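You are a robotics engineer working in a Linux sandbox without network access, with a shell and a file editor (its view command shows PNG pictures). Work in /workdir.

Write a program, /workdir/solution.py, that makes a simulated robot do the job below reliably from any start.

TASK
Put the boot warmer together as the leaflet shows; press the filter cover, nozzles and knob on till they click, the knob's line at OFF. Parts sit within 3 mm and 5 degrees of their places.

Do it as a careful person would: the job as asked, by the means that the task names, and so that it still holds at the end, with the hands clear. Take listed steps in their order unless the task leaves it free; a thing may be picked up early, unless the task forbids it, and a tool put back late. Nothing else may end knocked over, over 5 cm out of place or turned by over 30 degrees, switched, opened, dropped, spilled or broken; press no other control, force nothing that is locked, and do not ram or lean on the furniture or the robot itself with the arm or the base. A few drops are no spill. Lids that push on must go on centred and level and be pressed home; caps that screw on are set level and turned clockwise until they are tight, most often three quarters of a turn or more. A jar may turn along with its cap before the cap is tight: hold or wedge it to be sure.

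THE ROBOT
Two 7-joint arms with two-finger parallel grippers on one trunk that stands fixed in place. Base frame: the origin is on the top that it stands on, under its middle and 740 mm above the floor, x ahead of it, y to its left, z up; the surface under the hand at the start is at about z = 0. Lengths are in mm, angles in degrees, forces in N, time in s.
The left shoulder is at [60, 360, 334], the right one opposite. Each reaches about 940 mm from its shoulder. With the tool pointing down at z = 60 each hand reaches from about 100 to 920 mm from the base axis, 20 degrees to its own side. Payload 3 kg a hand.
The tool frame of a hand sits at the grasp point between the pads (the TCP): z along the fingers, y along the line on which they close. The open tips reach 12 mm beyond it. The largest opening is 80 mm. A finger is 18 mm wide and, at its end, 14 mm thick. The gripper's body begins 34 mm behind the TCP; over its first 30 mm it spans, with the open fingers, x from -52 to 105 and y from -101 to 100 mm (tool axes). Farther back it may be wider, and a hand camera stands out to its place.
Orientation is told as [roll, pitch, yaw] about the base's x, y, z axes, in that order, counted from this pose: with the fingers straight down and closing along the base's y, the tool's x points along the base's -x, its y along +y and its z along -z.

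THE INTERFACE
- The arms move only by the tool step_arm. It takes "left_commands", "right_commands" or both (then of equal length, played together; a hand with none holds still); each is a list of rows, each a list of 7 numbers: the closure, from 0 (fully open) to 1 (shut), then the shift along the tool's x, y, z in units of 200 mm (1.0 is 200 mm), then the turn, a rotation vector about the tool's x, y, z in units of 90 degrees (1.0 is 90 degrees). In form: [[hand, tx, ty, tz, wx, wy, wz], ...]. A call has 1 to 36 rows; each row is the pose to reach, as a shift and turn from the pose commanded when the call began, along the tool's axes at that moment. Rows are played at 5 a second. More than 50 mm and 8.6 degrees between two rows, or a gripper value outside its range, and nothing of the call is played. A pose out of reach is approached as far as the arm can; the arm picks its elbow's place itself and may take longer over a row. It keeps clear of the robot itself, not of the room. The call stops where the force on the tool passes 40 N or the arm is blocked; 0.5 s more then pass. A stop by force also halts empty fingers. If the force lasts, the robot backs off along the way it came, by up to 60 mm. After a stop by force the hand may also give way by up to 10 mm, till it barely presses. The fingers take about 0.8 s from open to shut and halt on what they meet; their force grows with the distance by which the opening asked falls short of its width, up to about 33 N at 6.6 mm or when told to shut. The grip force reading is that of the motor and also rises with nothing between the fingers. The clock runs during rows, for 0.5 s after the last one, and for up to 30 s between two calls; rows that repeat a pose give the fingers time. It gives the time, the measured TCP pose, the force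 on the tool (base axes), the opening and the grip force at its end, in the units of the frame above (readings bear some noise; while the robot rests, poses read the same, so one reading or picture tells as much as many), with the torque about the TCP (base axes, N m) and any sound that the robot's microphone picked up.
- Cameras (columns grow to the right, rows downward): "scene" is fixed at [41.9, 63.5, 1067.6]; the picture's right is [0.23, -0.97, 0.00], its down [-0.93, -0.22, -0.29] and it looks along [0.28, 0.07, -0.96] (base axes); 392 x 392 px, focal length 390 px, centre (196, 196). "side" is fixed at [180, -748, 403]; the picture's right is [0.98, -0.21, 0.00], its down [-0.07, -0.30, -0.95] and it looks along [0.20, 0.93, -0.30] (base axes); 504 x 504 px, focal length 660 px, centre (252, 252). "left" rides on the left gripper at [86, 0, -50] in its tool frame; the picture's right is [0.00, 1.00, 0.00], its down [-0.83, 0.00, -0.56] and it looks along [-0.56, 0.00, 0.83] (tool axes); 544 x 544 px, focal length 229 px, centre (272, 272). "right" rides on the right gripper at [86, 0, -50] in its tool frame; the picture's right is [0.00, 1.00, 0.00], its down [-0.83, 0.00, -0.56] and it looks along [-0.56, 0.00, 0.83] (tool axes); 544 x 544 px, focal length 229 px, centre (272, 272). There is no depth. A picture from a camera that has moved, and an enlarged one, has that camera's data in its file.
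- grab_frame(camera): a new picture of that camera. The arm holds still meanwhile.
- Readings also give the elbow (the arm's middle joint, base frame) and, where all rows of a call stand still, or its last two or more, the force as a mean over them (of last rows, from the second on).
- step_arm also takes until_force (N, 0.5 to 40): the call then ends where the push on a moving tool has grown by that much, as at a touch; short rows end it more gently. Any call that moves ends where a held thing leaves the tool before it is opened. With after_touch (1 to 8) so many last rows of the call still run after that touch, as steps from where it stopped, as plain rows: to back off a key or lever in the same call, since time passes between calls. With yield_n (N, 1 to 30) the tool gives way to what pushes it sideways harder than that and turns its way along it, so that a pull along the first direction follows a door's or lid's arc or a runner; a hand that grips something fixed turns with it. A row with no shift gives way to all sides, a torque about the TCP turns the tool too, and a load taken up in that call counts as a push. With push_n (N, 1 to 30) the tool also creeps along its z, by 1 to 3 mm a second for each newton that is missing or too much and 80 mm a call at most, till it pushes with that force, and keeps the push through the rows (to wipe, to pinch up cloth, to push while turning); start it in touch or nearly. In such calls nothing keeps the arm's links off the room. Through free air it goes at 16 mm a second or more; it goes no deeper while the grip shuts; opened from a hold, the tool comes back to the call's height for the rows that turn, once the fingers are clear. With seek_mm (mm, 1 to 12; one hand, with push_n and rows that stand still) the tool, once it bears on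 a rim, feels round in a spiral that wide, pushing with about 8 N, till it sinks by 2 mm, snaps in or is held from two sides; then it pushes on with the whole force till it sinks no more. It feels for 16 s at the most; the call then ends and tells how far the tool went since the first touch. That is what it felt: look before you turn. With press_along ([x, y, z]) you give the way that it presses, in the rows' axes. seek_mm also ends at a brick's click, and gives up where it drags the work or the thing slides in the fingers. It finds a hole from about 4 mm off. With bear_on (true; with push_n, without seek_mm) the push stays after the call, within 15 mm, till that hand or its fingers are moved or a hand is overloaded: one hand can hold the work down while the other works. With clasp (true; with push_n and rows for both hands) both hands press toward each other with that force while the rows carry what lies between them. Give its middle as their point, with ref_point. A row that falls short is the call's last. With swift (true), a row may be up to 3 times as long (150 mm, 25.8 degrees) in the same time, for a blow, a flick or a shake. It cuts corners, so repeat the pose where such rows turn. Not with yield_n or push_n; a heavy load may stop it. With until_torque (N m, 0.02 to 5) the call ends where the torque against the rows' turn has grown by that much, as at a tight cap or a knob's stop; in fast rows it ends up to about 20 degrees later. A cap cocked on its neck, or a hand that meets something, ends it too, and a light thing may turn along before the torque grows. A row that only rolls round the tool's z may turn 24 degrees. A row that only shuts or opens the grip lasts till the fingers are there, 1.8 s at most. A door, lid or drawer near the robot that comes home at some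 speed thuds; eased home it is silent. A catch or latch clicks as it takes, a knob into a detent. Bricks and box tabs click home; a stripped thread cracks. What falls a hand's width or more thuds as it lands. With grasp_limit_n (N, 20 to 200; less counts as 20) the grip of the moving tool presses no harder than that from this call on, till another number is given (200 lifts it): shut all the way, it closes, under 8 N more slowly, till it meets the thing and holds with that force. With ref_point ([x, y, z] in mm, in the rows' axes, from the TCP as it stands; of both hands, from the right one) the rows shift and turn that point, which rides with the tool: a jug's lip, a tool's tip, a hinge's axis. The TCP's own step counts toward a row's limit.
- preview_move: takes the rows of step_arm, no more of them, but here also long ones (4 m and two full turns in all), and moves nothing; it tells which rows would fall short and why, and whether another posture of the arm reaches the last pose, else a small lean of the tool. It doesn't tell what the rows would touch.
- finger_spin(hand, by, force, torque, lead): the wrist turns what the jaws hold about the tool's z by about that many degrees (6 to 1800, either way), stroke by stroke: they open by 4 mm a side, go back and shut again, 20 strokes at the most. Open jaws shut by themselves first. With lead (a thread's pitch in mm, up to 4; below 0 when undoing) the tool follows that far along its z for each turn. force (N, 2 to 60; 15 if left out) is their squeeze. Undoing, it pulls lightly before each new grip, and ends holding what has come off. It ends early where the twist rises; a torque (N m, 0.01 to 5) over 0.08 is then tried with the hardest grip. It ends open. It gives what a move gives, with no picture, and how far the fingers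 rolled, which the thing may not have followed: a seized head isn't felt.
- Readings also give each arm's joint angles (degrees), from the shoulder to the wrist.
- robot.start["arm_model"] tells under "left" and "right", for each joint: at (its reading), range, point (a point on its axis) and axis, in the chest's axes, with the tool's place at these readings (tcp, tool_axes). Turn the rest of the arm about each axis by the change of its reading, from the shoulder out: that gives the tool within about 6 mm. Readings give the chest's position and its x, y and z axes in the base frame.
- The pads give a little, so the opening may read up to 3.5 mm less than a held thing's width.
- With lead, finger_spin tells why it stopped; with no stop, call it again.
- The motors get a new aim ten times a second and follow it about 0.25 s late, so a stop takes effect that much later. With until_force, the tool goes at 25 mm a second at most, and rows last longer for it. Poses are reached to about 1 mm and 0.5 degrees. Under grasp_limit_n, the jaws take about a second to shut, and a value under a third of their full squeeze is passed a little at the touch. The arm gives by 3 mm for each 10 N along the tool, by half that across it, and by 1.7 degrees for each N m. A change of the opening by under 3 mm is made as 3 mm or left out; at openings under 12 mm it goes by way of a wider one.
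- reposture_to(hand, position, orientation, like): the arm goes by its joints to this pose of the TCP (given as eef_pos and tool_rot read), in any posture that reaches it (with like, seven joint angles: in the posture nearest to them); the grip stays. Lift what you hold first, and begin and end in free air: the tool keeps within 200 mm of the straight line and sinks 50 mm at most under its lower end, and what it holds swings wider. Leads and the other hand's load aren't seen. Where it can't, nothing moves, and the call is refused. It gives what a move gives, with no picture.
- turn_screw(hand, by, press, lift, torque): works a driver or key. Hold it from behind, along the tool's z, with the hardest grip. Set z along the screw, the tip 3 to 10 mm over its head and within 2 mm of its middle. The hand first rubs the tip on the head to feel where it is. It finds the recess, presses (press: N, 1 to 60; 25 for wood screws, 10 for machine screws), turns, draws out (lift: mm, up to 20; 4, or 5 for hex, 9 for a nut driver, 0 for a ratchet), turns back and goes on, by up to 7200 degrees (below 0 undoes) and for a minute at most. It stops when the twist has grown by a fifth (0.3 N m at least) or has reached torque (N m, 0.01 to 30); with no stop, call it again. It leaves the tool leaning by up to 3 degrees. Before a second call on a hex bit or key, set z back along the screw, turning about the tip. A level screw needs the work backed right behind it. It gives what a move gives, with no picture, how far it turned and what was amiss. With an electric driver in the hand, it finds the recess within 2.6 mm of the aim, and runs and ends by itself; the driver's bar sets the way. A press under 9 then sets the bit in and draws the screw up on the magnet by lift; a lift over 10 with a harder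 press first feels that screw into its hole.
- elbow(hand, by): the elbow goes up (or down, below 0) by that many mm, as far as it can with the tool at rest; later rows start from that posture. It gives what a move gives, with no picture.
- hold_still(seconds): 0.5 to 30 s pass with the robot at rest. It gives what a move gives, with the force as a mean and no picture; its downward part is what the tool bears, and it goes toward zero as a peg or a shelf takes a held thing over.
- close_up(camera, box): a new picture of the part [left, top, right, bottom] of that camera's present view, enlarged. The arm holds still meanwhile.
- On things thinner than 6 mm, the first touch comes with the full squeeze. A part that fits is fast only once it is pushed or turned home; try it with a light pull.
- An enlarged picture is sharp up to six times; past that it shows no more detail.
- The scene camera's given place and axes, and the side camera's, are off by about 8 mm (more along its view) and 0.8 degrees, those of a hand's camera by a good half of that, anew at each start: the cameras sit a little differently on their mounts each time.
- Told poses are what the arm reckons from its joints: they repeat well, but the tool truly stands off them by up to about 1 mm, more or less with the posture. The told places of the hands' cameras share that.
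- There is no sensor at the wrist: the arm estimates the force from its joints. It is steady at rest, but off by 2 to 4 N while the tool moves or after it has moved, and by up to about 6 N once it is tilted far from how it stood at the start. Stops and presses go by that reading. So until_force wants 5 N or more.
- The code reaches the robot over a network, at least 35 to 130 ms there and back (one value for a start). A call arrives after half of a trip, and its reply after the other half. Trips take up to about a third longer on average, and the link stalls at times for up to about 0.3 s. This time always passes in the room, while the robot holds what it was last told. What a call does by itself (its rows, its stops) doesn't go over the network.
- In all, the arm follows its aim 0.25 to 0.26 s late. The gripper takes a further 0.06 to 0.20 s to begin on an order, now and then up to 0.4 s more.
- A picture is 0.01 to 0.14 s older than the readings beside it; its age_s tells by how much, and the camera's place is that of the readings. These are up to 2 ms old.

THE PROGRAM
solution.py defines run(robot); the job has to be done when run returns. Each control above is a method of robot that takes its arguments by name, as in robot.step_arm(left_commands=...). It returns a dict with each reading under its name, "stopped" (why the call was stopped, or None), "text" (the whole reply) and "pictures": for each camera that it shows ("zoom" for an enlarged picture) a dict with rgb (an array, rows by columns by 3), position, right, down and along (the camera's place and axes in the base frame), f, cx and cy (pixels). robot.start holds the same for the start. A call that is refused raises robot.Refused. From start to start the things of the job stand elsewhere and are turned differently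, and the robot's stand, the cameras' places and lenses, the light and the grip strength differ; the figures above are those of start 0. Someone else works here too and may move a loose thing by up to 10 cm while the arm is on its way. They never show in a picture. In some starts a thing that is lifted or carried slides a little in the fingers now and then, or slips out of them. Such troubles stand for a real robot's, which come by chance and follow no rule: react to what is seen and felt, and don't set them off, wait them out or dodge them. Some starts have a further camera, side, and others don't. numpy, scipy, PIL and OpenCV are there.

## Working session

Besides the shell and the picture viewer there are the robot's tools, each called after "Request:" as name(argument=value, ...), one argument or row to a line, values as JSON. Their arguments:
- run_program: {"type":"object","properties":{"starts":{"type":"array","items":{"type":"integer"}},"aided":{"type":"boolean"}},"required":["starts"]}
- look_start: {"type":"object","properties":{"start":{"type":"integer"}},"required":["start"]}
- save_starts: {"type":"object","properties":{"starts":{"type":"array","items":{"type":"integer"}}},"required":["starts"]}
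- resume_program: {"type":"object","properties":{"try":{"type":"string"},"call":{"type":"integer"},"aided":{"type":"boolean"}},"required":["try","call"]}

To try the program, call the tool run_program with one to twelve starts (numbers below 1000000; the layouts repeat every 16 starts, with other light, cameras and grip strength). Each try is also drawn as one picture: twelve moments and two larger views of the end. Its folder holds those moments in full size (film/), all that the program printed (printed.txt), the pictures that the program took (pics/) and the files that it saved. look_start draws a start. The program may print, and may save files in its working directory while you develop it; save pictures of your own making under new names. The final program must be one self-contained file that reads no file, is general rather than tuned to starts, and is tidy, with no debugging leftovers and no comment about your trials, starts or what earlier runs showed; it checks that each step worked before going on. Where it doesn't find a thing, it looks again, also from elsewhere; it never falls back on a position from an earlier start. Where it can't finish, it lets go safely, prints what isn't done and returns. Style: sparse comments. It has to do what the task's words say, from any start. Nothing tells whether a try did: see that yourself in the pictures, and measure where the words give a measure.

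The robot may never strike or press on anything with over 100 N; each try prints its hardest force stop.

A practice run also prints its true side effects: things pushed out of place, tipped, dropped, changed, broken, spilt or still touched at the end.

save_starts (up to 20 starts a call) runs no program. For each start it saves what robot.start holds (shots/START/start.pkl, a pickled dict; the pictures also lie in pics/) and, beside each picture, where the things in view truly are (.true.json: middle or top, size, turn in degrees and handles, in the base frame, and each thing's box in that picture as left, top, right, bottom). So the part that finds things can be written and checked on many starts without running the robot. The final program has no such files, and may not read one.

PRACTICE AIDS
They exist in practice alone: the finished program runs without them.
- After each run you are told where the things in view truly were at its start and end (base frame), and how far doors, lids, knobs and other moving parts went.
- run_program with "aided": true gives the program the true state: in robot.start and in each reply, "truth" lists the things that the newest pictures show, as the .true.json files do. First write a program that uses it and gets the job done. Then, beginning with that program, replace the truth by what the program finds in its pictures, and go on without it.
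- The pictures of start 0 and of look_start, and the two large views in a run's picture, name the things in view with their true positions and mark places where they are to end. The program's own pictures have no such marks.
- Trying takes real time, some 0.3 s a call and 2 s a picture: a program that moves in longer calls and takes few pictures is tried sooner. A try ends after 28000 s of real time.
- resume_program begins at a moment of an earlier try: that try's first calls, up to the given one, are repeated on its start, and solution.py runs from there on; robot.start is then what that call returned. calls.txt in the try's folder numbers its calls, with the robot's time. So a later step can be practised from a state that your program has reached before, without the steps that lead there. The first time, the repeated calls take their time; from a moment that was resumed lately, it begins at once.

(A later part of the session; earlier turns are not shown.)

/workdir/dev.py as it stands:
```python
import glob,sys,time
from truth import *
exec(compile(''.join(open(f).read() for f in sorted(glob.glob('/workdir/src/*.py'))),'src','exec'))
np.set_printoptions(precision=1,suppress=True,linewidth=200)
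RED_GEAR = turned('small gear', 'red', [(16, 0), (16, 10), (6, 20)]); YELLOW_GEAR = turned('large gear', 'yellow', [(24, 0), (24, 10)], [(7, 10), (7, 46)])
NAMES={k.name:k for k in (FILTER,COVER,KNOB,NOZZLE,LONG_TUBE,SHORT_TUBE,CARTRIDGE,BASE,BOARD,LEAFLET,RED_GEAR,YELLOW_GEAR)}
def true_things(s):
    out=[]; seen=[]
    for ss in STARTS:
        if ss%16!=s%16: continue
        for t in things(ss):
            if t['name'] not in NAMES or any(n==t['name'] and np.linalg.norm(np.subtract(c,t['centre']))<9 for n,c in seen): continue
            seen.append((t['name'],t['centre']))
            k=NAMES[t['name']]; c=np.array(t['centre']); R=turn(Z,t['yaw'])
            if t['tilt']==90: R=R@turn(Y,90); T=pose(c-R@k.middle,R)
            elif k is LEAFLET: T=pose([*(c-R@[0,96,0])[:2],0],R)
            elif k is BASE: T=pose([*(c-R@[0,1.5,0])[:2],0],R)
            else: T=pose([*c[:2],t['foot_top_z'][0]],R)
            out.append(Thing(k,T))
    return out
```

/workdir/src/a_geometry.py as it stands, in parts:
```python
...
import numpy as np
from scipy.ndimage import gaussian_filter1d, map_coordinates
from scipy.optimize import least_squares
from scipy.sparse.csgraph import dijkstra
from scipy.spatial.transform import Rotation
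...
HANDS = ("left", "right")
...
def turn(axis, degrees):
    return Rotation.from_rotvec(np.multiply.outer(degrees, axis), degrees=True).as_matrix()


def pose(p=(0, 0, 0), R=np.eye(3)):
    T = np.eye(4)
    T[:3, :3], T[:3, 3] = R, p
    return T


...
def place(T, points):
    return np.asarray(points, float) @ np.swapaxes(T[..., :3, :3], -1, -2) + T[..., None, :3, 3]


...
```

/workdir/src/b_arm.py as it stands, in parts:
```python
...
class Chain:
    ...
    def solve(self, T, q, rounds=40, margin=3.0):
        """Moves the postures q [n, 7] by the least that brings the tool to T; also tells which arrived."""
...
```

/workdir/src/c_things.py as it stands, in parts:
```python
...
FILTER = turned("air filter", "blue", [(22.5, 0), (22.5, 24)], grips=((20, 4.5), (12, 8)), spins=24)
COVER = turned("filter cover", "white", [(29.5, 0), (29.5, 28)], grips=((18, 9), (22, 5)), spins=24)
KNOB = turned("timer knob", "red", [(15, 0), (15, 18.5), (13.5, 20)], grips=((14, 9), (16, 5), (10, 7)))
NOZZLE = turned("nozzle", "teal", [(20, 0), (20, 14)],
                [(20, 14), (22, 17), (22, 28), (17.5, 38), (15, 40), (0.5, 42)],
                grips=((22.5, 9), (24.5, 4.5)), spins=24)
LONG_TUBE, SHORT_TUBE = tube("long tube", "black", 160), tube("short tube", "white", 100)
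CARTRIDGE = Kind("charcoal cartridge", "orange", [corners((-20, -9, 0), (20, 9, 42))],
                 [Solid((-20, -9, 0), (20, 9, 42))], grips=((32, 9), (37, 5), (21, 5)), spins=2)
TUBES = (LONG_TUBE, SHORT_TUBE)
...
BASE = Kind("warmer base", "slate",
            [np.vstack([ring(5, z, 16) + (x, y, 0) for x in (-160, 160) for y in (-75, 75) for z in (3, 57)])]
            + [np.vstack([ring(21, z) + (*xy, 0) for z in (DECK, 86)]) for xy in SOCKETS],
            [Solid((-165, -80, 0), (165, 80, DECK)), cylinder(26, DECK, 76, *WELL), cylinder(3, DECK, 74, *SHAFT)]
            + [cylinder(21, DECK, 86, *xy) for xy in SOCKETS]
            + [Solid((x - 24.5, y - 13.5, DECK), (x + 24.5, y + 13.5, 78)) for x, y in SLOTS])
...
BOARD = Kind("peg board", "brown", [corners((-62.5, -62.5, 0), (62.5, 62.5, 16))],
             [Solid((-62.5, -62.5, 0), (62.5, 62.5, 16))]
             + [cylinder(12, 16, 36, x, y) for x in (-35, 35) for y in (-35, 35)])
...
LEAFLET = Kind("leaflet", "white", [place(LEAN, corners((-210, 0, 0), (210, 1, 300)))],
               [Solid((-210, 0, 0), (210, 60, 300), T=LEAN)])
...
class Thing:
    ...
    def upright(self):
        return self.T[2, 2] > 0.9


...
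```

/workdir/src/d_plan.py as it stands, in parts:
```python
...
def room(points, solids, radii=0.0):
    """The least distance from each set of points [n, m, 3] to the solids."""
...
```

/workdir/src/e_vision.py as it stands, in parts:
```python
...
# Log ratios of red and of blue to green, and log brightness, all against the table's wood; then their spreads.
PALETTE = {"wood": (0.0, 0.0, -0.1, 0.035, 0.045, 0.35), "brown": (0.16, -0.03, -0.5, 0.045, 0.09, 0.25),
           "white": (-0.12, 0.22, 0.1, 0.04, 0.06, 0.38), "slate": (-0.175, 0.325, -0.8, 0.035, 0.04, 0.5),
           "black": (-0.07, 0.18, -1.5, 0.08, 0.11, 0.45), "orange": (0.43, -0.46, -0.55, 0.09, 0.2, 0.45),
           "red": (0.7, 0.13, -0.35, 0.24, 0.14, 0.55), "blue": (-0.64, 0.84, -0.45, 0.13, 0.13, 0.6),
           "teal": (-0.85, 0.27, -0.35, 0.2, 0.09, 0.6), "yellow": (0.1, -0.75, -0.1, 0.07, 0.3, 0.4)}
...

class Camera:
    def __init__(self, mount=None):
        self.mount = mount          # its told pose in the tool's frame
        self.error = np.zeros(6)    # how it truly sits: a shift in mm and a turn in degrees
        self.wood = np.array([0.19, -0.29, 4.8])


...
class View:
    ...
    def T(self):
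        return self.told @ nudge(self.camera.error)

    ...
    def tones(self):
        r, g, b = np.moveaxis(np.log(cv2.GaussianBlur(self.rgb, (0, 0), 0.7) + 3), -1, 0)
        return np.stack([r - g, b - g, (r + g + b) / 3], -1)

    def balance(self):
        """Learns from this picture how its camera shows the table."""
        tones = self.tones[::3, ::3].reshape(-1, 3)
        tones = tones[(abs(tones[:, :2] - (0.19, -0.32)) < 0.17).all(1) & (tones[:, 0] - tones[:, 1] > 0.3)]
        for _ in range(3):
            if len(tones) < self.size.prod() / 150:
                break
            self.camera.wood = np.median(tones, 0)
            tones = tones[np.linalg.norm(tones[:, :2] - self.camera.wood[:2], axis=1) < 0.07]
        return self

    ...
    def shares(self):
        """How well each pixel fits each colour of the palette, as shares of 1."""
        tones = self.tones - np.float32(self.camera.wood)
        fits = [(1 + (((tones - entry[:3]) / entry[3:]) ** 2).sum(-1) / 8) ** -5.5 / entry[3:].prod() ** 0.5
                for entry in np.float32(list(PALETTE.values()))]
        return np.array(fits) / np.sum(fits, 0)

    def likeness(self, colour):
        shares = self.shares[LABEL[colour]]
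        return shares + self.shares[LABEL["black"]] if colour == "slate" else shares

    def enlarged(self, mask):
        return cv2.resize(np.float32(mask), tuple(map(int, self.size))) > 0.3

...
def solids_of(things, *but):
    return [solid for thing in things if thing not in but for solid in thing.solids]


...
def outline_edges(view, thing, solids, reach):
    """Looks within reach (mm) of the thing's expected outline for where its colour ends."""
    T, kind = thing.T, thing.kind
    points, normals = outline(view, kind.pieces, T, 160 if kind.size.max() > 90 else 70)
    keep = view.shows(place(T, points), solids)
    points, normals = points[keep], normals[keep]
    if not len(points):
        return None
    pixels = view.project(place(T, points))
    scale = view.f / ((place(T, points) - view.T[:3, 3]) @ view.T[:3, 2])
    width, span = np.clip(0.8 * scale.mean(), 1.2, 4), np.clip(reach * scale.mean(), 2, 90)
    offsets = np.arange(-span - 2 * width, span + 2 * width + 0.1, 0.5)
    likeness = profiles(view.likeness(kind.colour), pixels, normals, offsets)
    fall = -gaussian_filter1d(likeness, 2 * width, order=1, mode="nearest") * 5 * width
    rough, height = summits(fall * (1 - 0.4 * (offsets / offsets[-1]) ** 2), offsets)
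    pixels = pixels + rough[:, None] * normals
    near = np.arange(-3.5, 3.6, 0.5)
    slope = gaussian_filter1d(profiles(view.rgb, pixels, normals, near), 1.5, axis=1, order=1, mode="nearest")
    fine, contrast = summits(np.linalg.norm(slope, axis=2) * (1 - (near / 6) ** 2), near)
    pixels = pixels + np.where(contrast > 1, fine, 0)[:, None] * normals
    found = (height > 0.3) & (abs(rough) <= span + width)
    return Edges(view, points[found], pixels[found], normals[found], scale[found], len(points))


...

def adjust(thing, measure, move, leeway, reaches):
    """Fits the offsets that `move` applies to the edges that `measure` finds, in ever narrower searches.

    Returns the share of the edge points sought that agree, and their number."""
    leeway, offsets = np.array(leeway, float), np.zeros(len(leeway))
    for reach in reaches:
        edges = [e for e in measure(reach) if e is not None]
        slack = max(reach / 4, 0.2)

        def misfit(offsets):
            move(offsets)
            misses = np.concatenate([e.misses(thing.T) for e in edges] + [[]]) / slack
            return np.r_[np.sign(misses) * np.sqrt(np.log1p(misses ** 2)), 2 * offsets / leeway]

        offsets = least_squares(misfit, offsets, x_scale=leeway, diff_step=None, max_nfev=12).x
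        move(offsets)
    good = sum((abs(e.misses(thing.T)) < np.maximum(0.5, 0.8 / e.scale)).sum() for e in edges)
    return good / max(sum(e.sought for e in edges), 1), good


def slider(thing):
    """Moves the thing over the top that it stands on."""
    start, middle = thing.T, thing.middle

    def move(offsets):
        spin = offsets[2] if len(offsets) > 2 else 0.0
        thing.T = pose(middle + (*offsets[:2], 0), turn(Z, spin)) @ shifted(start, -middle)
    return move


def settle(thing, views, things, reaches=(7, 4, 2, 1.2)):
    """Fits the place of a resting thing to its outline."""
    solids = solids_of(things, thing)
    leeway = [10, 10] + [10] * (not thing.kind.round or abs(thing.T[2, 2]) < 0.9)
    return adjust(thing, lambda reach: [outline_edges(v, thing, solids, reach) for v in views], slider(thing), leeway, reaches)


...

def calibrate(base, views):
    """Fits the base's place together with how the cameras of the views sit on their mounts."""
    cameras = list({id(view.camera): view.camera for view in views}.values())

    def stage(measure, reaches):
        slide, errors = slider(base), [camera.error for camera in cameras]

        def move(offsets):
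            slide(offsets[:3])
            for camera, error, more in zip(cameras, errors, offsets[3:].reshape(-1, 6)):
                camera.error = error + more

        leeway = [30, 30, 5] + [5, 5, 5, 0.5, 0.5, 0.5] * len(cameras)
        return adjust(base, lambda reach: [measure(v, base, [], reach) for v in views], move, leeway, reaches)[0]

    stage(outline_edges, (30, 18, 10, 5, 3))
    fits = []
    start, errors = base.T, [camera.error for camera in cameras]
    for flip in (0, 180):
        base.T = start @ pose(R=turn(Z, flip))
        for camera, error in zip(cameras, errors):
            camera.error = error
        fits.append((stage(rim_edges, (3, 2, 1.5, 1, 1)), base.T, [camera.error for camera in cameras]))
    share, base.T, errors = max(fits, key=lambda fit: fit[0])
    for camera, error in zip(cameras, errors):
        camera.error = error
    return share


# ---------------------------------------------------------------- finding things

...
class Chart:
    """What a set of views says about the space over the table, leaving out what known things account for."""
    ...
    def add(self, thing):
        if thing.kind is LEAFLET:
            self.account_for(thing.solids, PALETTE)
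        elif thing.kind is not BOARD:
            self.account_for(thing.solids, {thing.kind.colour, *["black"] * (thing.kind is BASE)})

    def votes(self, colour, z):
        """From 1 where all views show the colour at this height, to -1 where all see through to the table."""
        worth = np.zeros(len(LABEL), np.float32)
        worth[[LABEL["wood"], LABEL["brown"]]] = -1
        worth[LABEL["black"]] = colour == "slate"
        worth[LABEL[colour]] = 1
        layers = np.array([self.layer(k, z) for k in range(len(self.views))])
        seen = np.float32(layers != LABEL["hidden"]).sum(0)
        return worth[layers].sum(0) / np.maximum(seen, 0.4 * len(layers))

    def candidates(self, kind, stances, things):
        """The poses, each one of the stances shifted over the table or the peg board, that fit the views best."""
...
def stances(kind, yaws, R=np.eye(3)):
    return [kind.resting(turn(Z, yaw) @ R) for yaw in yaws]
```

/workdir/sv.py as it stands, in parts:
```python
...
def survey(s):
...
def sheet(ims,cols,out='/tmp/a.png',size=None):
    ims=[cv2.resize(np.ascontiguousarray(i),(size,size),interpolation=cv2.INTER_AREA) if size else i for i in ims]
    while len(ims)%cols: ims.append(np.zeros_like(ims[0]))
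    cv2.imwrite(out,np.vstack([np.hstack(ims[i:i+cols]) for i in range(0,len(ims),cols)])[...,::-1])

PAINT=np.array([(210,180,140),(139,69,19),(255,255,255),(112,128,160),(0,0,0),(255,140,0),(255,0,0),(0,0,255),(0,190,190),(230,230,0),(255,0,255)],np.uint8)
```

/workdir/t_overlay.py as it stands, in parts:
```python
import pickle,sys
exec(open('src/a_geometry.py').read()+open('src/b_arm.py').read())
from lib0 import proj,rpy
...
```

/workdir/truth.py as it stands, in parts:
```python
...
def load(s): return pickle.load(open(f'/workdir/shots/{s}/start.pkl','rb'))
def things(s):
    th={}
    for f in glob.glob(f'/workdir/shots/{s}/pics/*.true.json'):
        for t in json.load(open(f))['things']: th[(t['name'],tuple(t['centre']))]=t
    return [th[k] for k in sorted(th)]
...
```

View /tmp/a.png

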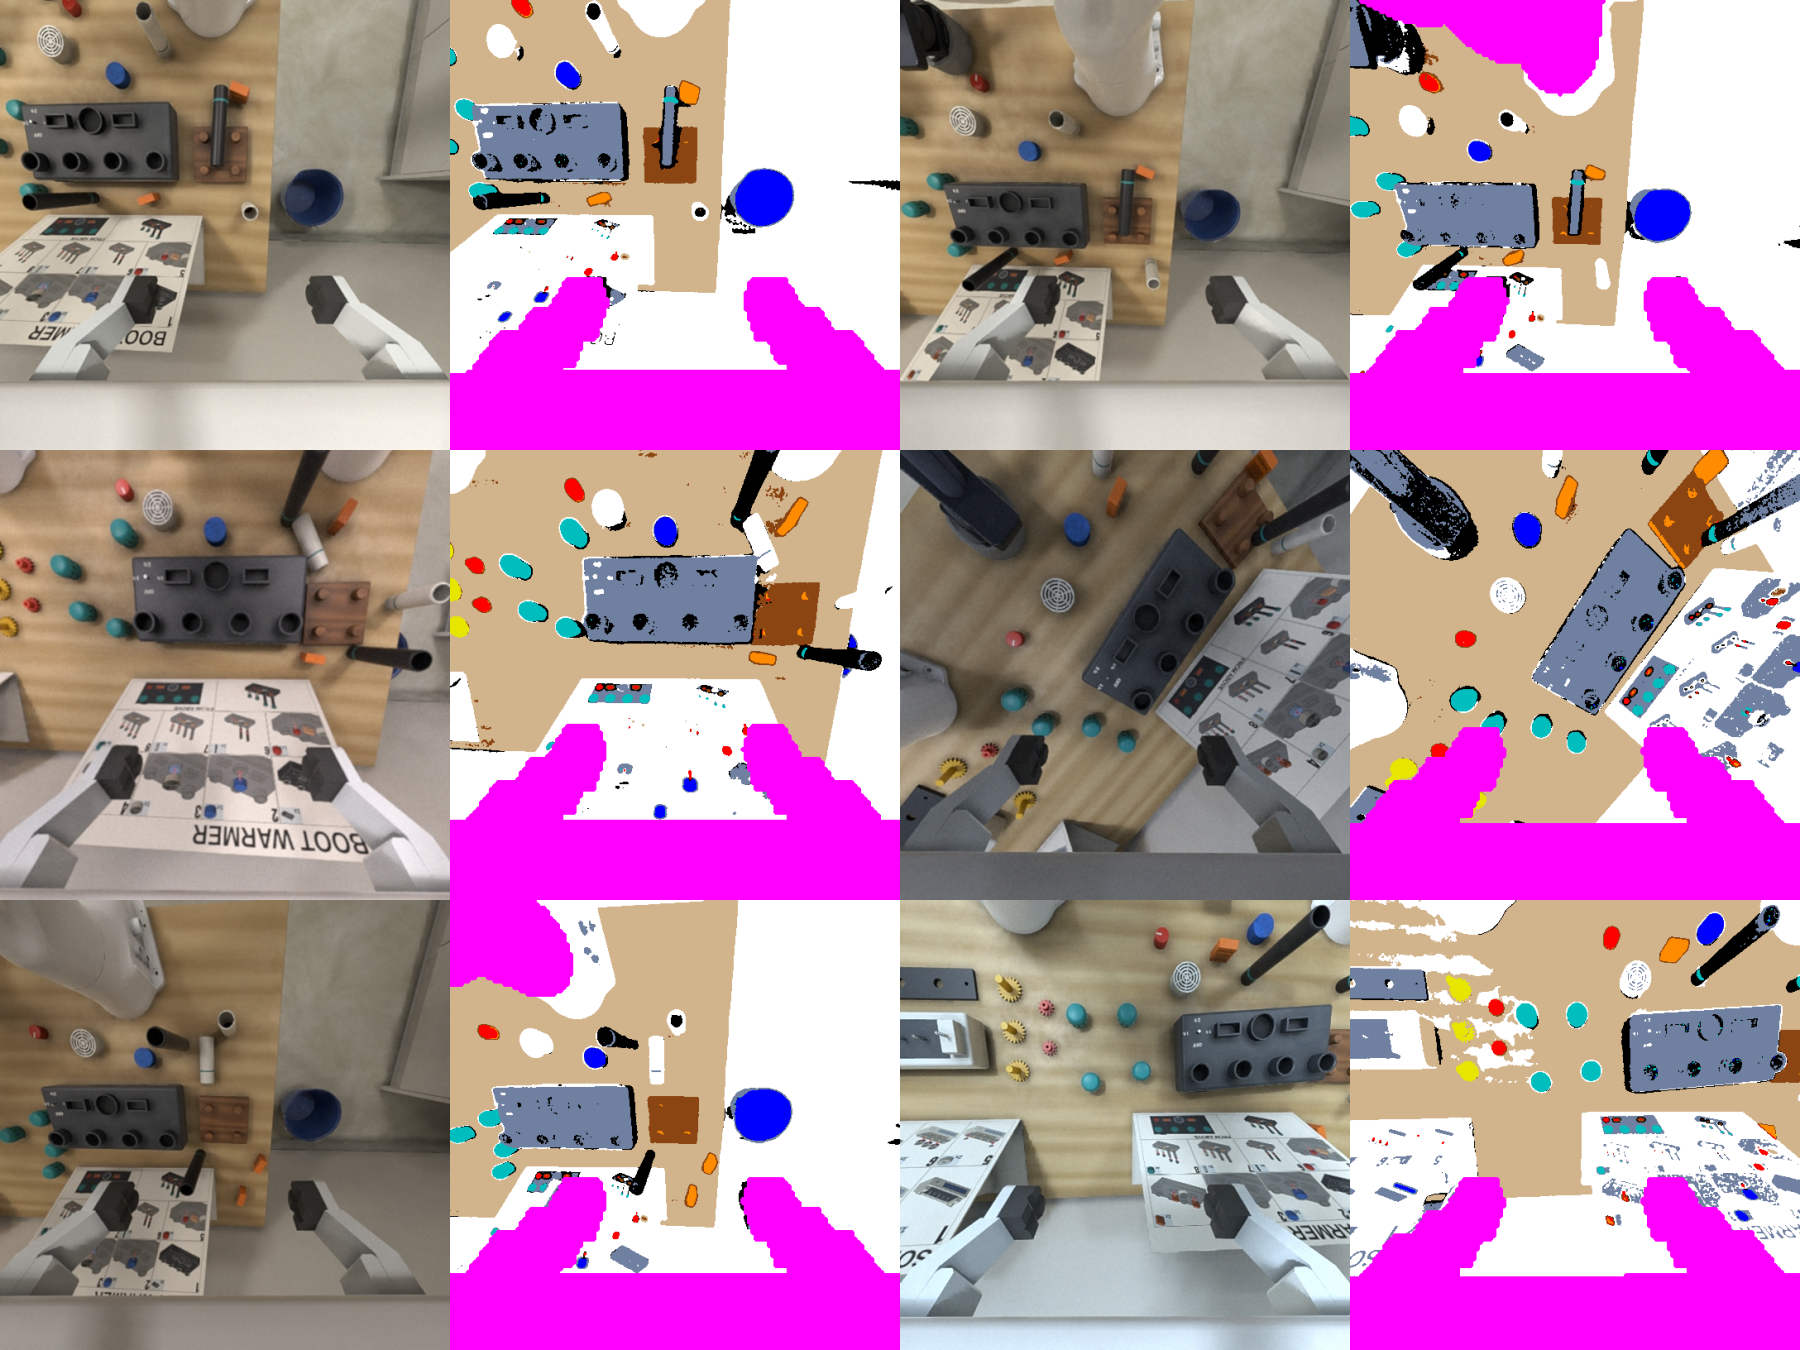

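```bash
cd /workdir && python3 - <<'EOF'
p='src/e_vision.py'; s=open(p).read()
i=s.index("PALETTE = {"); j=s.index("class Camera:")
s=s[:i]+'''PALETTE = {"wood": [(0.0, 0.0, -0.1, 0.035, 0.045, 0.35), (-0.035, 0.07, 0.2, 0.03, 0.04, 0.17)],
           "brown": [(0.16, -0.03, -0.5, 0.045, 0.09, 0.25), (0.2, -0.13, -0.9, 0.05, 0.09, 0.3)],
           "white": [(-0.12, 0.22, 0.1, 0.04, 0.06, 0.38)],
           "dark": [(-0.175, 0.325, -0.8, 0.035, 0.04, 0.5), (-0.07, 0.18, -1.5, 0.08, 0.11, 0.45)],
           "orange": [(0.43, -0.46, -0.55, 0.09, 0.2, 0.45)], "red": [(0.7, 0.13, -0.35, 0.24, 0.14, 0.55)],
           "blue": [(-0.64, 0.84, -0.45, 0.13, 0.13, 0.6)], "teal": [(-0.85, 0.27, -0.35, 0.2, 0.09, 0.6)],
           "yellow": [(0.1, -0.75, -0.1, 0.07, 0.3, 0.4)]}
LABEL = {name: number for number, name in enumerate([*PALETTE, "hidden"])}


'''+s[j:]
i=s.index("        tones = tones[(abs(tones[:, :2] - (0.19"); j=s.index("        return self\n")
s=s[:i]+'''        tones = tones[(abs(tones[:, :2] - (0.19, -0.3)) < 0.19).all(1)]
        warmth = tones[:, 0] - tones[:, 1]
        near = warmth > 0.3
        if near.sum() > self.size.prod() / 150:
            near &= warmth >= np.percentile(warmth[near], 60)
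            for _ in range(3):
                self.camera.wood = np.median(tones[near], 0)
                near = np.linalg.norm(tones[:, :2] - self.camera.wood[:2], axis=1) < 0.08
'''+s[j:]
i=s.index("        fits = [(1 + "); j=s.index("    def enlarged")
s=s[:i]+'''        fits = [sum((1 + (((tones - shade[:3]) / shade[3:]) ** 2).sum(-1) / 8) ** -5.5 / shade[3:].prod() ** 0.5
                    for shade in np.float32(shades)) for shades in PALETTE.values()]
        return np.array(fits) / np.sum(fits, 0)

'''+s[j:]
s=s.replace("view.likeness(kind.colour)","view.shares[LABEL[kind.colour]]")
s=s.replace('''{thing.kind.colour, *["black"] * (thing.kind is BASE)}''',"[thing.kind.colour]")
s=s.replace('''        worth[LABEL["black"]] = colour == "slate"\n''',"")
open(p,'w').write(s)
p='src/c_things.py'; s=open(p).read()
s=s.replace('"slate"','"dark"').replace('"black"','"dark"')
open(p,'w').write(s)
p='sv.py'; s=open(p).read()
s=s.replace("(112,128,160),(0,0,0),","(40,40,60),")
open(p,'w').write(s)
EOF
cat > t_cal.py <<'EOF'
from sv import *
np.set_printoptions(precision=2)
out={}
for s in map(int,sys.argv[1:]):
    A,V,TH=survey(s); t0=time.time(); tb=[t for t in TH if t.kind is BASE][0]
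    C=Chart(V['scene'],A.plan.fixtures); c=C.candidates(BASE,stances(BASE,range(0,180,6)),[]); t1=time.time()
    base=Thing(BASE,c[0][1]); settle(base,V['scene'],[],(16,8,4))
    yaw=lambda T: np.degrees(np.arctan2(T[1,0],T[0,0]))
    e0=(base.T-tb.T)[:2,3]; y0=(yaw(base.T)-yaw(tb.T)+90)%180-90
    sh=calibrate(base,V['calib'])
    print(s,'score %.2f'%c[0][0],e0,'%.1f'%y0,'| share %.2f'%sh,(base.T-tb.T)[:2,3],'%.2f'%(yaw(base.T)-yaw(tb.T)),A.cameras['left'].error,A.cameras['right'].error,'t %.1f %.1f'%(t1-t0,time.time()-t1),flush=True)
    pickle.dump((base.T,{h:A.cameras[h].error for h in HANDS}),open(f'/tmp/cal{s}.pkl','wb'))
EOF
export OMP_NUM_THREADS=1; python3 t_cal.py 1 2 3 4 5 6 7 8 > /tmp/o1 2>&1 & python3 t_cal.py 9 10 11 12 13 14 15 16; wait; cat /tmp/o1
```

```text
9 score 0.98 [ 3.84 21.9 ] -0.3 | share 0.90 [0.35 0.96] 0.65 [ 6.77  0.89  3.6  -0.16  0.28 -0.43] [ 2.91 -1.4  12.79  0.44  0.17 -0.91] t 0.5 1.3
10 score 0.94 [  7.65 -10.86] 0.6 | share 0.80 [-1.42  0.87] 1.92 [ 0.49 -7.91  7.67 -0.66  0.54 -1.33] [ 4.54 -2.92 12.04  0.19  0.44 -1.6 ] t 0.5 1.2
11 score 0.91 [12.49  3.82] -0.1 | share 0.91 [1.34 1.04] 0.34 [ 1.04 -0.82 -5.4   0.1   0.23  0.06] [ 2.65 -2.33  3.12 -0.37 -0.18 -0.14] t 0.5 1.1
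12 score 0.88 [-18.85  17.87] -0.3 | share 0.77 [-0.63 -0.23] -0.77 [ 3.34 -0.2  -3.29 -0.37 -0.7   0.92] [ 0.69 -1.29  2.8  -0.09 -0.51  0.58] t 0.5 1.2
13 score 0.89 [ 5.89 -5.76] 0.5 | share 0.86 [0.41 0.43] 0.38 [ 2.6  -2.3  10.01 -0.31 -0.15 -1.06] [-0.29 -1.04 -1.98 -0.21 -0.18 -0.89] t 0.5 1.2
14 score 0.93 [ -8.28 -18.25] 0.1 | share 0.86 [ 1.54 -0.18] 1.13 [ 0.93 -3.66 -3.04 -0.43  0.18 -0.54] [-5.94  2.47  4.6  -0.31  0.81 -0.54] t 0.5 1.2
15 score 0.88 [29.33 10.17] 0.1 | share 0.91 [-1.61  0.18] -1.73 [-1.74 -7.48 -4.58 -0.5  -0.63  1.37] [-1.84 -0.82  7.45  0.33 -0.67  2.2 ] t 0.5 1.2
16 score 0.39 [ -1.19 -14.2 ] -0.0 | share 0.86 [ 1.65 -0.29] 0.54 [-0.29  0.21  0.87 -0.16  0.32 -1.02] [ 3.52 -1.47 10.83 -0.23  0.23 -1.06] t 0.5 1.2
1 score 0.88 [12.83  1.97] 0.4 | share 0.88 [-0.13 -0.95] -0.02 [ 1.6  -4.02  3.83 -0.25  0.35 -0.03] [-0.3  -1.16  4.03 -0.23  0.26 -0.23] t 0.5 1.2
2 score 0.94 [ 1.58 -0.92] 0.7 | share 0.92 [ 0.5  -0.63] -0.19 [-1.03  1.75 -8.91 -0.56 -0.04  0.52] [ 0.69 -1.72 11.46  0.06  0.02  0.2 ] t 0.5 1.1
3 score 0.96 [-3.97 12.26] 1.4 | share 0.85 [ 1.88 -0.53] 1.25 [-0.32  0.88  2.83  0.03  0.15 -1.2 ] [ 2.07  0.29 16.66  0.16 -0.2  -1.11] t 0.5 1.2
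4 score 0.94 [  3.68 -19.82] 1.2 | share 0.90 [-0.42 -0.23] 0.45 [ 3.2  -4.24  5.93 -0.04 -0.39 -0.19] [-1.7  -1.05  7.8  -0.38  0.25 -0.05] t 0.5 1.1
5 score 0.89 [2.59 7.8 ] -0.2 | share 0.92 [0.62 1.35] 0.28 [-1.29 -0.35  0.85  0.24  0.35  0.11] [ 1.46  1.92 -0.68 -0.19 -0.13  0.18] t 0.5 1.2
6 score 0.94 [ 6.35 12.16] -0.0 | share 0.89 [-0.22  1.65] 0.56 [-4.03  6.84  2.29 -0.42  0.29 -0.34] [ 0.59 -4.58  8.19 -0.62 -0.19 -0.24] t 0.5 1.1
7 score 0.89 [ 8.5  -4.27] -0.3 | share 0.81 [ 1.12 -0.45] 0.51 [-5.18  4.09  2.11 -0.13  0.59 -0.76] [-3.23  6.21 -1.03  0.35 -0.18 -0.53] t 0.5 1.2
8 score 0.89 [ 2.7  -2.44] 0.5 | share 0.83 [0.89 0.14] -0.46 [4.55 2.39 4.39 0.01 0.02 0.14] [ 3.31 -3.17  2.34  0.04 -0.   -0.12] t 0.5 1.2
```

```bash
cd /workdir && python3 - <<'EOF'
p='src/e_vision.py'; s=open(p).read()
i=s.index("def adjust("); j=s.index("def slider(")
s=s[:i]+'''def adjust(thing, measure, move, leeway, reaches, before=0.0):
    """Fits the offsets that `move` applies to the edges that `measure` finds, in ever narrower searches.

    Returns the share of the edge points sought that agree, and their number."""
    leeway, offsets = np.array(leeway, float), np.zeros(len(leeway))
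    for reach in reaches:
        edges = [e for e in measure(reach) if e is not None]
        slack = max(reach / 4, 0.2)

        def misses(offsets):
            move(offsets)
            return np.concatenate([e.misses(thing.T) for e in edges] + [[]]) / slack

        now = misses(offsets)
        slopes = np.array([misses(offsets + step) - now for step in 1e-3 * np.diag(leeway)]).T / 1e-3
        step, pull = np.zeros(len(leeway)), 9.0
        for _ in range(8):
            weighted = slopes.T / (1 + (now + slopes @ step) ** 2)
            step = -np.linalg.solve(weighted @ slopes + pull * np.eye(len(step)),
                                    weighted @ now + pull * (before + offsets) / leeway)
        offsets = offsets + step * leeway
        move(offsets)
    good = sum((abs(e.misses(thing.T)) < np.maximum(0.5, 0.8 / e.scale)).sum() for e in edges)
    return good / max(sum(e.sought for e in edges), 1), good


'''+s[j:]
i=s.index("def calibrate("); j=s.index("# ---------------------------------------------------------------- finding")
s=s[:i]+'''def calibrate(base, views):
    """Fits the base's place together with how the cameras of the views sit on their mounts."""
    cameras = list(dict.fromkeys(view.camera for view in views))

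    def stage(measure, reaches, T, errors):
        base.T = T
        slide = slider(base)

        def move(offsets):
            slide(offsets[:3])
            for camera, error in zip(cameras, errors + offsets[3:].reshape(-1, 6)):
                camera.error = error

        leeway = np.array([30, 30, 5] + [5, 5, 8, 0.5, 0.5, 0.5] * len(cameras))
        move(0 * leeway)
        share = adjust(base, lambda reach: [measure(view, base, [], reach) for view in views], move, leeway, reaches,
                       np.r_[0, 0, 0, errors.ravel()])[0]
        return share, base.T, np.array([camera.error for camera in cameras])

    _, T, errors = stage(outline_edges, (30, 18, 10, 5, 3, 3), base.T, np.array([camera.error for camera in cameras]))
    flips = [stage(rim_edges, (3, 2, 1.5), T @ pose(R=turn(Z, flip)), errors) for flip in (0, 180)]
    return stage(rim_edges, (1.5, 1, 1, 1), *max(flips, key=lambda fit: fit[0])[1:])[0]


'''+s[j:]
open(p,'w').write(s)
p='src/a_geometry.py'; s=open(p).read()
s=s.replace("from scipy.ndimage import gaussian_filter1d, map_coordinates\nfrom scipy.optimize import least_squares\n","from scipy.ndimage import gaussian_filter1d\n")
open(p,'w').write(s)
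EOF
sed -i "s/calibrate(base,V\['calib'\])/calibrate(base,V['calib']+[V['survey'][k] for k in (2,3,6,7)])/" t_cal.py
export OMP_NUM_THREADS=1; python3 t_cal.py 1 2 3 4 5 6 7 8 > /tmp/o1 2>&1 & python3 t_cal.py 9 10 11 12 13 14 15 16; wait; cat /tmp/o1
```

```text
9 score 0.98 [ 3.81 22.05] -0.2 | share 0.82 [1.   0.81] -0.09 [ 7.21  2.96  4.19  0.01 -0.09  0.25] [ 2.85 -0.66 12.58  0.61  0.09 -0.24] t 0.5 1.4
10 score 0.94 [  7.65 -10.87] 0.6 | share 0.69 [0.28 0.38] -0.04 [-1.24 -4.05  8.63 -0.4  -0.    0.58] [ 6.31 -6.72 10.96 -0.28 -0.06  0.24] t 0.5 1.4
11 score 0.91 [12.5   3.81] -0.1 | share 0.86 [1.41 0.95] 0.22 [ 1.7   0.1  -4.84  0.23  0.08  0.17] [ 1.69 -1.66  3.37 -0.26 -0.06 -0.03] t 0.5 1.5
12 score 0.88 [-18.83  17.68] -0.3 | share 0.67 [ 0.21 -0.12] -0.12 [ 1.91  1.08 -3.08 -0.26 -0.3   0.47] [ 0.72  1.45  3.63  0.19 -0.23 -0.07] t 0.5 1.4
13 score 0.89 [ 5.88 -5.78] 0.5 | share 0.71 [0.01 0.43] 0.08 [ 1.33 -3.11  9.72 -0.39 -0.07 -0.68] [-1.49 -1.42 -1.87 -0.18 -0.13 -0.56] t 0.5 1.4
14 score 0.93 [-7.78 -9.8 ] 0.1 | share 0.76 [ 1.14 -0.63] 0.49 [ 2.41 -3.46 -2.45 -0.37 -0.2  -0.03] [-6.9   1.1   3.83 -0.46  0.65  0.12] t 0.5 1.4
15 score 0.88 [29.21 10.16] 0.1 | share 0.79 [0.42 0.56] 0.02 [-2.12 -5.04 -3.3  -0.35 -0.07 -0.25] [ 2.23  2.85  8.22  0.52 -0.51  0.42] t 0.5 1.4
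16 score 0.39 [ -1.18 -14.19] -0.0 | share 0.74 [ 0.53 -0.43] -0.30 [-0.1  -0.86  0.34 -0.2   0.01 -0.25] [ 1.68 -3.81 10.47 -0.39  0.12 -0.18] t 0.5 1.4
1 score 0.88 [12.85 -4.37] 0.4 | share 0.80 [-0.02 -0.92] 0.06 [ 1.64 -4.81  3.83 -0.37  0.37 -0.1 ] [-0.7  -1.1   3.96 -0.25  0.36 -0.3 ] t 0.5 1.5
2 score 0.94 [1.56 2.62] 0.7 | share 0.89 [ 0.54 -0.58] 0.03 [-1.04  1.32 -9.08 -0.61  0.03  0.3 ] [ 0.82 -1.68 11.57  0.05  0.07  0.03] t 0.5 1.4
3 score 0.96 [-3.83 12.24] 1.3 | share 0.80 [ 0.87 -0.59] 0.42 [-0.4  -0.33  2.36 -0.03 -0.1  -0.4 ] [-0.92  0.19 17.39  0.39 -0.09 -0.25] t 0.5 1.6
4 score 0.94 [  3.67 -19.82] 1.2 | share 0.86 [-0.43 -0.35] 0.20 [ 2.28 -4.13  5.97 -0.04 -0.33  0.03] [ 0.47 -3.54  7.1  -0.78 -0.18  0.13] t 0.5 1.5
5 score 0.89 [2.59 7.8 ] -0.2 | share 0.83 [0.67 1.34] 0.27 [-1.38 -0.78  0.68  0.16  0.36  0.12] [ 1.24  2.63 -0.5  -0.09 -0.1   0.19] t 0.5 1.4
6 score 0.94 [ 6.35 12.17] -0.0 | share 0.80 [0.26 1.48] 0.13 [-3.67  7.45  2.68 -0.4   0.03  0.06] [ 1.18 -4.12  8.57 -0.49 -0.33  0.11] t 0.5 1.4
7 score 0.89 [ 8.59 -4.26] -0.3 | share 0.74 [ 0.61 -0.46] 0.06 [-4.11  3.24  1.7  -0.19  0.28 -0.36] [-5.29  5.04 -1.07  0.29 -0.06 -0.06] t 0.5 1.4
8 score 0.89 [ 2.71 -2.44] 0.5 | share 0.66 [0.9  0.13] -0.40 [ 3.82  1.78  4.01 -0.09  0.15  0.08] [ 4.08 -3.4   1.91 -0.02 -0.11 -0.16] t 0.5 1.4
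```

```bash
cd /workdir && cat >> src/e_vision.py <<'EOF'
def usual_stances(kind):
    if kind is LEAFLET:
        return [pose(R=turn(Z, yaw)) for yaw in range(-120, -59, 6)]
    upright = stances(kind, (0,) if kind.round else range(0, 90 if kind is BOARD else 180, 6 if kind is BASE else 15))
    return upright + stances(kind, range(0, 180, 9), turn(Y, 90)) if kind in TUBES else upright


def find(chart, kind, options, things, least=0.3):
    """The thing of this kind that the chart shows best where there is room for it, or None."""
    solids = solids_of(things)
    for score, T in chart.candidates(kind, options, things):
        if score < least:
            return None
        if room(place(T[None], kind.shell), solids)[0] > -7:
            thing = Thing(kind, T)
            thing.score = score
            thing.fit = settle(thing, chart.views, things, (14, 7, 4, 2) if kind in (BASE, LEAFLET) else (7, 4, 2, 1.2))
            return thing


EOF
cat > t_det.py <<'EOF'
from sv import *
def yaw(T): return np.degrees(np.arctan2(T[1,0],T[0,0])) if T[2,2]>.9 else np.degrees(np.arctan2(T[1,2],T[0,2]))
for s in map(int,sys.argv[1:]):
    A,V,TH=survey(s); t0=time.time(); BT,E=pickle.load(open(f'/tmp/cal{s}.pkl','rb'))
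    for h in HANDS: A.cameras[h].error=E[h]
    base=Thing(BASE,BT); C=Chart(V['survey'],A.plan.fixtures); things=[base]; C.add(base); line=f'{s}: '
    for kind,n in [(LEAFLET,2),(BOARD,1),(NOZZLE,4),(FILTER,1),(CARTRIDGE,2),(KNOB,1),(LONG_TUBE,2),(COVER,1),(SHORT_TUBE,2)]:
        line+=kind.name[:6]+' '
        for i in range(n+1):
            t=find(C,kind,usual_stances(kind),things,0.05)
            if t is None: line+='- '; break
            if i==n: line+='(%.2f) '%t.score; break
            c=[x for x in TH if x.kind is kind]; tt=min(c,key=lambda x:np.linalg.norm(x.middle-t.middle)) if c else t
            d=np.linalg.norm(tt.middle-t.middle); per=90 if kind is BOARD else 180; dy=(yaw(t.T)-yaw(tt.T)+per/2)%per-per/2 if not(kind.round and t.upright) else 0
            line+='%.2f/%.1f'%(t.score,t.fit[0])+(' [%.1f,%.0f]'%(d,dy) if d>1.6 or abs(dy)>2.5 else '')+' '
            things.append(t); C.add(t)
    print(line,'t%.0f'%(time.time()-t0),flush=True)
EOF
export OMP_NUM_THREADS=1; python3 t_det.py 1 2 3 4 5 6 7 8 > /tmp/o1 2>&1 & python3 t_det.py 9 10 11 12 13 14 15 16; wait; cat /tmp/o1
python3 - <<'EOF'
from sv import *
ims=[]
for s in (16,15):
    A,V,TH=survey(s); v=V['scene'][0]; ims+=[v.u8,PAINT[v.labels]]; print(v.camera.wood)
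sheet(ims,4)
EOF
```

```text
Traceback (most recent call last):
  File "/workdir/t_det.py", line 10, in <module>
    t=find(C,kind,usual_stances(kind),things,0.05)
  File "src", line 1079, in find
  File "src", line 939, in settle
TypeError: can't multiply sequence by non-int of type 'numpy.bool'
[ 0.2 -0.4  4.9]
[ 0.1 -0.3  4.9]Traceback (most recent call last):
  File "/workdir/t_det.py", line 10, in <module>
    t=find(C,kind,usual_stances(kind),things,0.05)
  File "src", line 1079, in find
  File "src", line 939, in settle
TypeError: can't multiply sequence by non-int of type 'numpy.bool'
```

View /tmp/a.png

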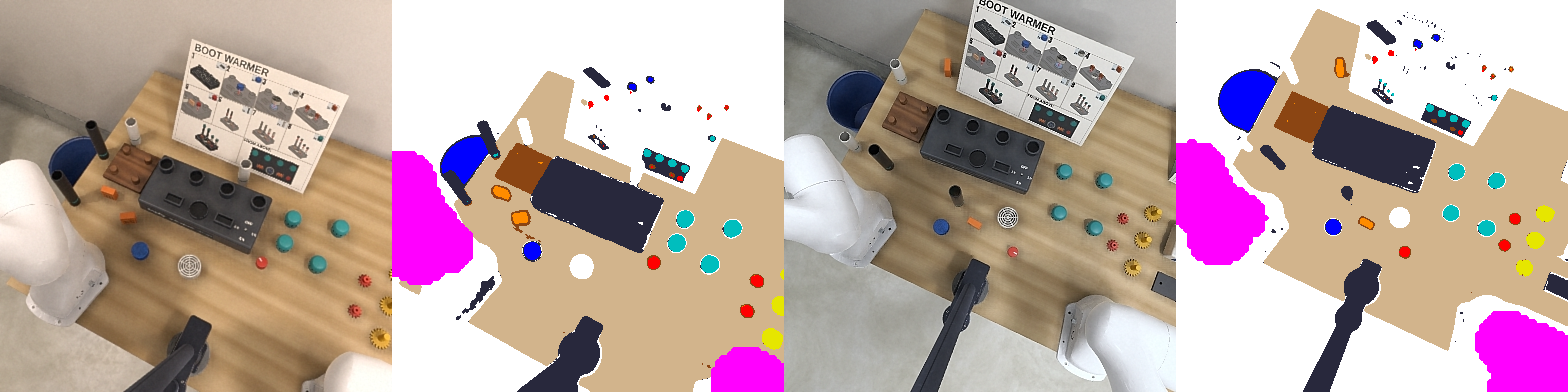

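```bash
cd /workdir && python3 - <<'EOF'
p='src/e_vision.py'; s=open(p).read()
s=s.replace("leeway = [10, 10] + [10] * (not thing.kind.round or abs(thing.T[2, 2]) < 0.9)","leeway = [10, 10] if thing.kind.round and abs(thing.T[2, 2]) > 0.9 else [10, 10, 10]")
open(p,'w').write(s)
EOF
sed -i "s/Chart(V\['scene'\],A.plan.fixtures)/Chart(V['scene'],[])/" t_cal.py
export OMP_NUM_THREADS=1; python3 t_cal.py 16 | cut -c1-40; python3 t_det.py 1 2 3 4 5 6 7 8 > /tmp/o1 2>&1 & python3 t_det.py 9 10 11 12 13 14 15 16; wait; cat /tmp/o1
```

```text
16 score 0.92 [ -1.2  -14.19] -0.0 | sha
9: leafle 0.39/0.7 0.15/0.0 [523.7,26] (0.11) peg bo - nozzle 1.08/0.8 [2.3,0] 1.08/0.8 [1.6,0] 1.08/0.8 [2.1,0] 1.08/0.8 (0.08) air fi 1.06/0.6 (0.08) charco 1.06/0.7 1.01/0.5 [2.0,1] - timer  1.07/0.6 [2.3,0] (0.97) long t 0.92/0.7 [1.7,0] 0.89/0.6 (0.49) filter 1.05/0.5 (0.77) short  1.03/0.8 [0.8,90] 0.88/0.4 (0.84)  t5
10: leafle 0.40/0.5 [2.0,-0] 0.19/0.0 [522.7,35] (0.09) peg bo - nozzle 1.08/0.6 [2.3,0] 1.08/0.7 1.08/0.7 1.07/0.7 (0.08) air fi 1.07/0.7 [1.8,0] (0.08) charco 1.04/0.6 [1.8,1] 0.99/0.5 [2.6,-1] - timer  1.05/0.7 [1.8,0] (0.91) long t 0.94/0.5 [2.3,0] 0.89/0.6 (0.48) filter 1.05/0.4 (0.83) short  0.88/0.3 [597.8,31] 0.86/0.5 (0.79)  t5
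11: leafle 0.40/0.6 0.15/0.0 [453.6,36] (0.09) peg bo 0.94/0.5 [1.7,-0] (0.94) nozzle 1.08/0.8 [2.5,0] 1.08/0.8 [3.1,0] 1.08/0.7 [2.9,0] 1.07/0.8 [3.2,0] (0.08) air fi 1.08/0.7 (0.08) charco 1.07/0.6 [2.3,-0] 0.93/0.6 [1.3,5] (0.08) timer  1.07/0.7 [2.4,0] (1.00) long t 0.92/0.6 [1.9,0] 0.74/0.7 (0.46) filter 0.97/0.3 [1.9,0] (0.68) short  0.90/0.5 0.76/0.4 [696.5,-43] (0.72)  t7
12: leafle 0.53/0.6 0.13/0.3 [708.8,-3] (0.13) peg bo 0.97/0.6 (0.97) nozzle 1.08/0.8 1.08/0.7 1.07/0.8 1.07/0.8 (0.10) air fi 1.07/0.6 - charco 1.07/0.6 [2.7,1] 1.06/0.5 [2.4,-1] (0.08) timer  1.07/0.7 [1.9,0] (0.98) long t 0.95/0.6 0.87/0.7 (0.63) filter 1.04/0.5 (0.45) short  0.92/0.4 [1.8,0] 0.80/0.1 [122.0,0] (0.72)  t7
13: leafle 0.42/0.6 0.25/0.1 [687.2,0] (0.11) peg bo 1.03/0.6 (1.03) nozzle 1.08/0.7 [2.5,0] 1.08/0.8 [2.2,0] 1.07/0.7 [1.7,0] 1.07/0.8 [1.8,0] (0.08) air fi 1.07/0.5 (0.08) charco 1.05/0.7 0.92/0.5 [0.5,-4] (0.08) timer  1.07/0.7 [2.1,0] (0.98) long t 0.95/0.5 0.87/0.5 (0.73) filter 1.07/0.4 (0.69) short  1.03/0.8 [0.5,-90] 0.90/0.3 (0.74)  t8
14: leafle 0.45/0.5 0.14/0.0 [530.3,31] (0.10) peg bo - nozzle 1.08/0.8 [2.6,0] 1.08/0.7 [2.9,0] 1.08/0.8 1.08/0.8 (0.13) air fi 1.06/0.6 [1.7,0] (0.08) charco 1.07/0.6 [1.8,6] 1.06/0.5 [2.3,-1] (0.08) timer  1.05/0.7 (1.01) long t 0.93/0.6 0.61/0.8 [1.9,0] (0.48) filter 1.04/0.2 [5.3,0] (0.70) short  0.81/0.0 [344.7,0] 0.79/0.1 [265.4,0] (0.77)  t6
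15: leafle 0.45/0.6 0.14/0.0 [480.1,30] (0.11) peg bo 1.04/0.5 [2.0,0] (1.04) nozzle 1.08/0.8 [2.0,0] 1.08/0.7 [1.8,0] 1.08/0.8 1.08/0.8 [2.0,0] (0.08) air fi 0.92/0.5 (0.08) charco 1.08/0.6 0.72/0.4 (0.08) timer  1.07/0.6 [1.8,0] (0.97) long t 1.00/0.7 0.83/0.8 (0.55) filter 1.00/0.2 (0.75) short  0.80/0.2 [883.6,57] 0.78/0.2 [993.6,-33] (0.75)  t8
16: leafle 0.43/0.6 0.14/0.0 [451.3,32] (0.12) peg bo 1.05/0.5 [1.9,-0] (1.05) nozzle 1.08/0.8 [1.9,0] 1.08/0.8 [1.8,0] 1.08/0.8 1.08/0.8 (0.08) air fi 1.07/0.7 (0.08) charco 1.07/0.6 1.02/0.5 (0.08) timer  1.02/0.8 (0.96) long t 0.86/0.7 0.76/0.3 [1011.5,-17] (0.44) filter 1.04/0.4 (0.87) short  0.90/0.2 [497.1,-68] 0.84/0.3 [579.6,16] (0.83)  t8
1: leafle 0.40/0.6 0.21/0.2 [679.6,6] (0.14) peg bo 0.95/0.6 (0.95) nozzle 1.08/0.8 1.08/0.8 1.08/0.8 1.08/0.8 (0.08) air fi 1.06/0.7 (0.08) charco 1.04/0.6 0.83/0.5 [2.3,-3] (0.08) timer  1.07/0.7 (0.96) long t 0.93/0.5 [2.0,0] 0.92/0.7 [1.6,0] (0.71) filter 1.03/0.3 (0.65) short  0.94/0.7 [1.8,0] 0.78/0.0 [201.3,0] (0.77)  t7
2: leafle 0.40/0.6 0.12/0.0 [459.8,31] (0.10) peg bo 0.85/0.2 [1.1,8] (0.85) nozzle 1.08/0.7 [2.0,0] 1.08/0.8 1.08/0.7 [2.2,0] 1.07/0.9 (0.08) air fi 1.08/0.7 [2.0,0] (0.08) charco 0.97/0.6 [2.9,1] - timer  1.07/0.8 [1.7,0] (1.00) long t 0.84/0.7 0.62/0.3 [865.3,-76] (0.30) filter 0.98/0.2 [2.0,0] (0.79) short  0.86/0.5 0.84/0.3 [632.1,-16] (0.80)  t7
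3: leafle 0.41/0.1 [23.1,-7] 0.13/0.0 [615.2,7] (0.11) peg bo 1.06/0.6 [2.6,-0] (1.06) nozzle 1.08/0.7 [1.8,0] 1.08/0.7 1.08/0.8 1.08/0.7 - air fi 1.07/0.6 - charco 1.08/0.7 0.82/0.4 [1.6,-4] (0.08) timer  1.04/0.7 (0.96) long t 0.93/0.6 0.85/0.7 (0.75) filter 1.03/0.3 (0.67) short  0.82/0.5 0.79/0.2 (0.72)  t7
4: leafle 0.51/0.5 0.15/0.0 [447.4,28] (0.13) peg bo - nozzle 1.08/0.8 1.08/0.8 1.08/0.8 1.08/0.8 (0.08) air fi 1.06/0.6 (0.08) charco 1.03/0.6 [2.4,-2] 0.97/0.5 [1.5,3] - timer  1.07/0.6 (1.00) long t 0.74/0.7 0.49/0.3 [887.1,80] (0.22) filter 1.01/0.3 (0.80) short  0.87/0.4 [765.2,-80] 0.87/0.5 (0.79)  t5
5: leafle 0.42/0.7 [2.0,-0] 0.16/0.0 [536.0,22] (0.07) peg bo 0.53/0.1 [36.0,-3] (0.53) nozzle 1.08/0.7 [2.9,0] 1.08/0.8 [2.4,0] 1.08/0.7 [2.6,0] 1.08/0.8 [2.3,0] (0.08) air fi 1.03/0.6 (0.08) charco 1.06/0.6 0.08/0.0 [85.5,-16] (0.08) timer  1.06/0.7 [2.3,0] (0.98) long t 0.89/0.6 0.85/0.6 (0.41) filter 1.05/0.3 [2.1,0] (0.61) short  0.92/0.3 [2.2,0] 0.75/0.0 [92.7,0] (0.73)  t8
6: leafle 0.39/0.6 [1.7,0] 0.12/0.0 [490.2,34] (0.08) peg bo - nozzle 1.08/0.7 [3.0,0] 1.08/0.7 [2.7,0] 1.08/0.8 [3.0,0] 1.08/0.7 [3.5,0] (0.08) air fi 1.02/0.7 (0.08) charco 1.08/0.7 [1.5,4] 1.06/0.6 [1.8,-0] - timer  1.06/0.8 [3.1,0] (0.91) long t 0.91/0.7 [1.9,0] 0.90/0.6 [2.0,0] (0.62) filter 1.02/0.2 [2.0,0] (0.76) short  0.87/0.3 [805.1,74] 0.77/0.0 [412.9,0] (0.73)  t6
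7: leafle 0.40/0.7 0.13/0.0 [433.6,30] (0.12) peg bo 0.80/0.4 (0.80) nozzle 1.08/0.8 1.08/0.8 1.07/0.7 1.05/0.8 (0.24) air fi 1.07/0.7 (0.08) charco 1.06/0.6 0.89/0.5 [2.1,4] (0.08) timer  1.02/0.7 (0.94) long t 1.02/0.5 0.96/0.6 [2.2,89] (0.66) filter 1.03/0.3 (0.77) short  0.83/0.5 0.81/0.3 [824.0,18] (0.80)  t8
8: leafle 0.45/0.5 0.18/0.0 [538.9,11] (0.08) peg bo 1.07/0.4 [2.7,-0] (1.07) nozzle 1.08/0.7 [1.7,0] 1.08/0.7 1.08/0.7 [1.9,0] 1.08/0.7 [2.0,0] (0.08) air fi 1.04/0.6 (0.08) charco 1.07/0.6 [0.6,6] 0.84/0.4 [1.3,-5] - timer  1.08/0.7 (0.97) long t 0.91/0.4 [1.9,0] 0.47/0.3 [735.8,4] (0.23) filter 1.06/0.5 (0.53) short  0.74/0.1 [128.9,0] 0.72/0.0 [325.6,0] (0.71)  t8
```

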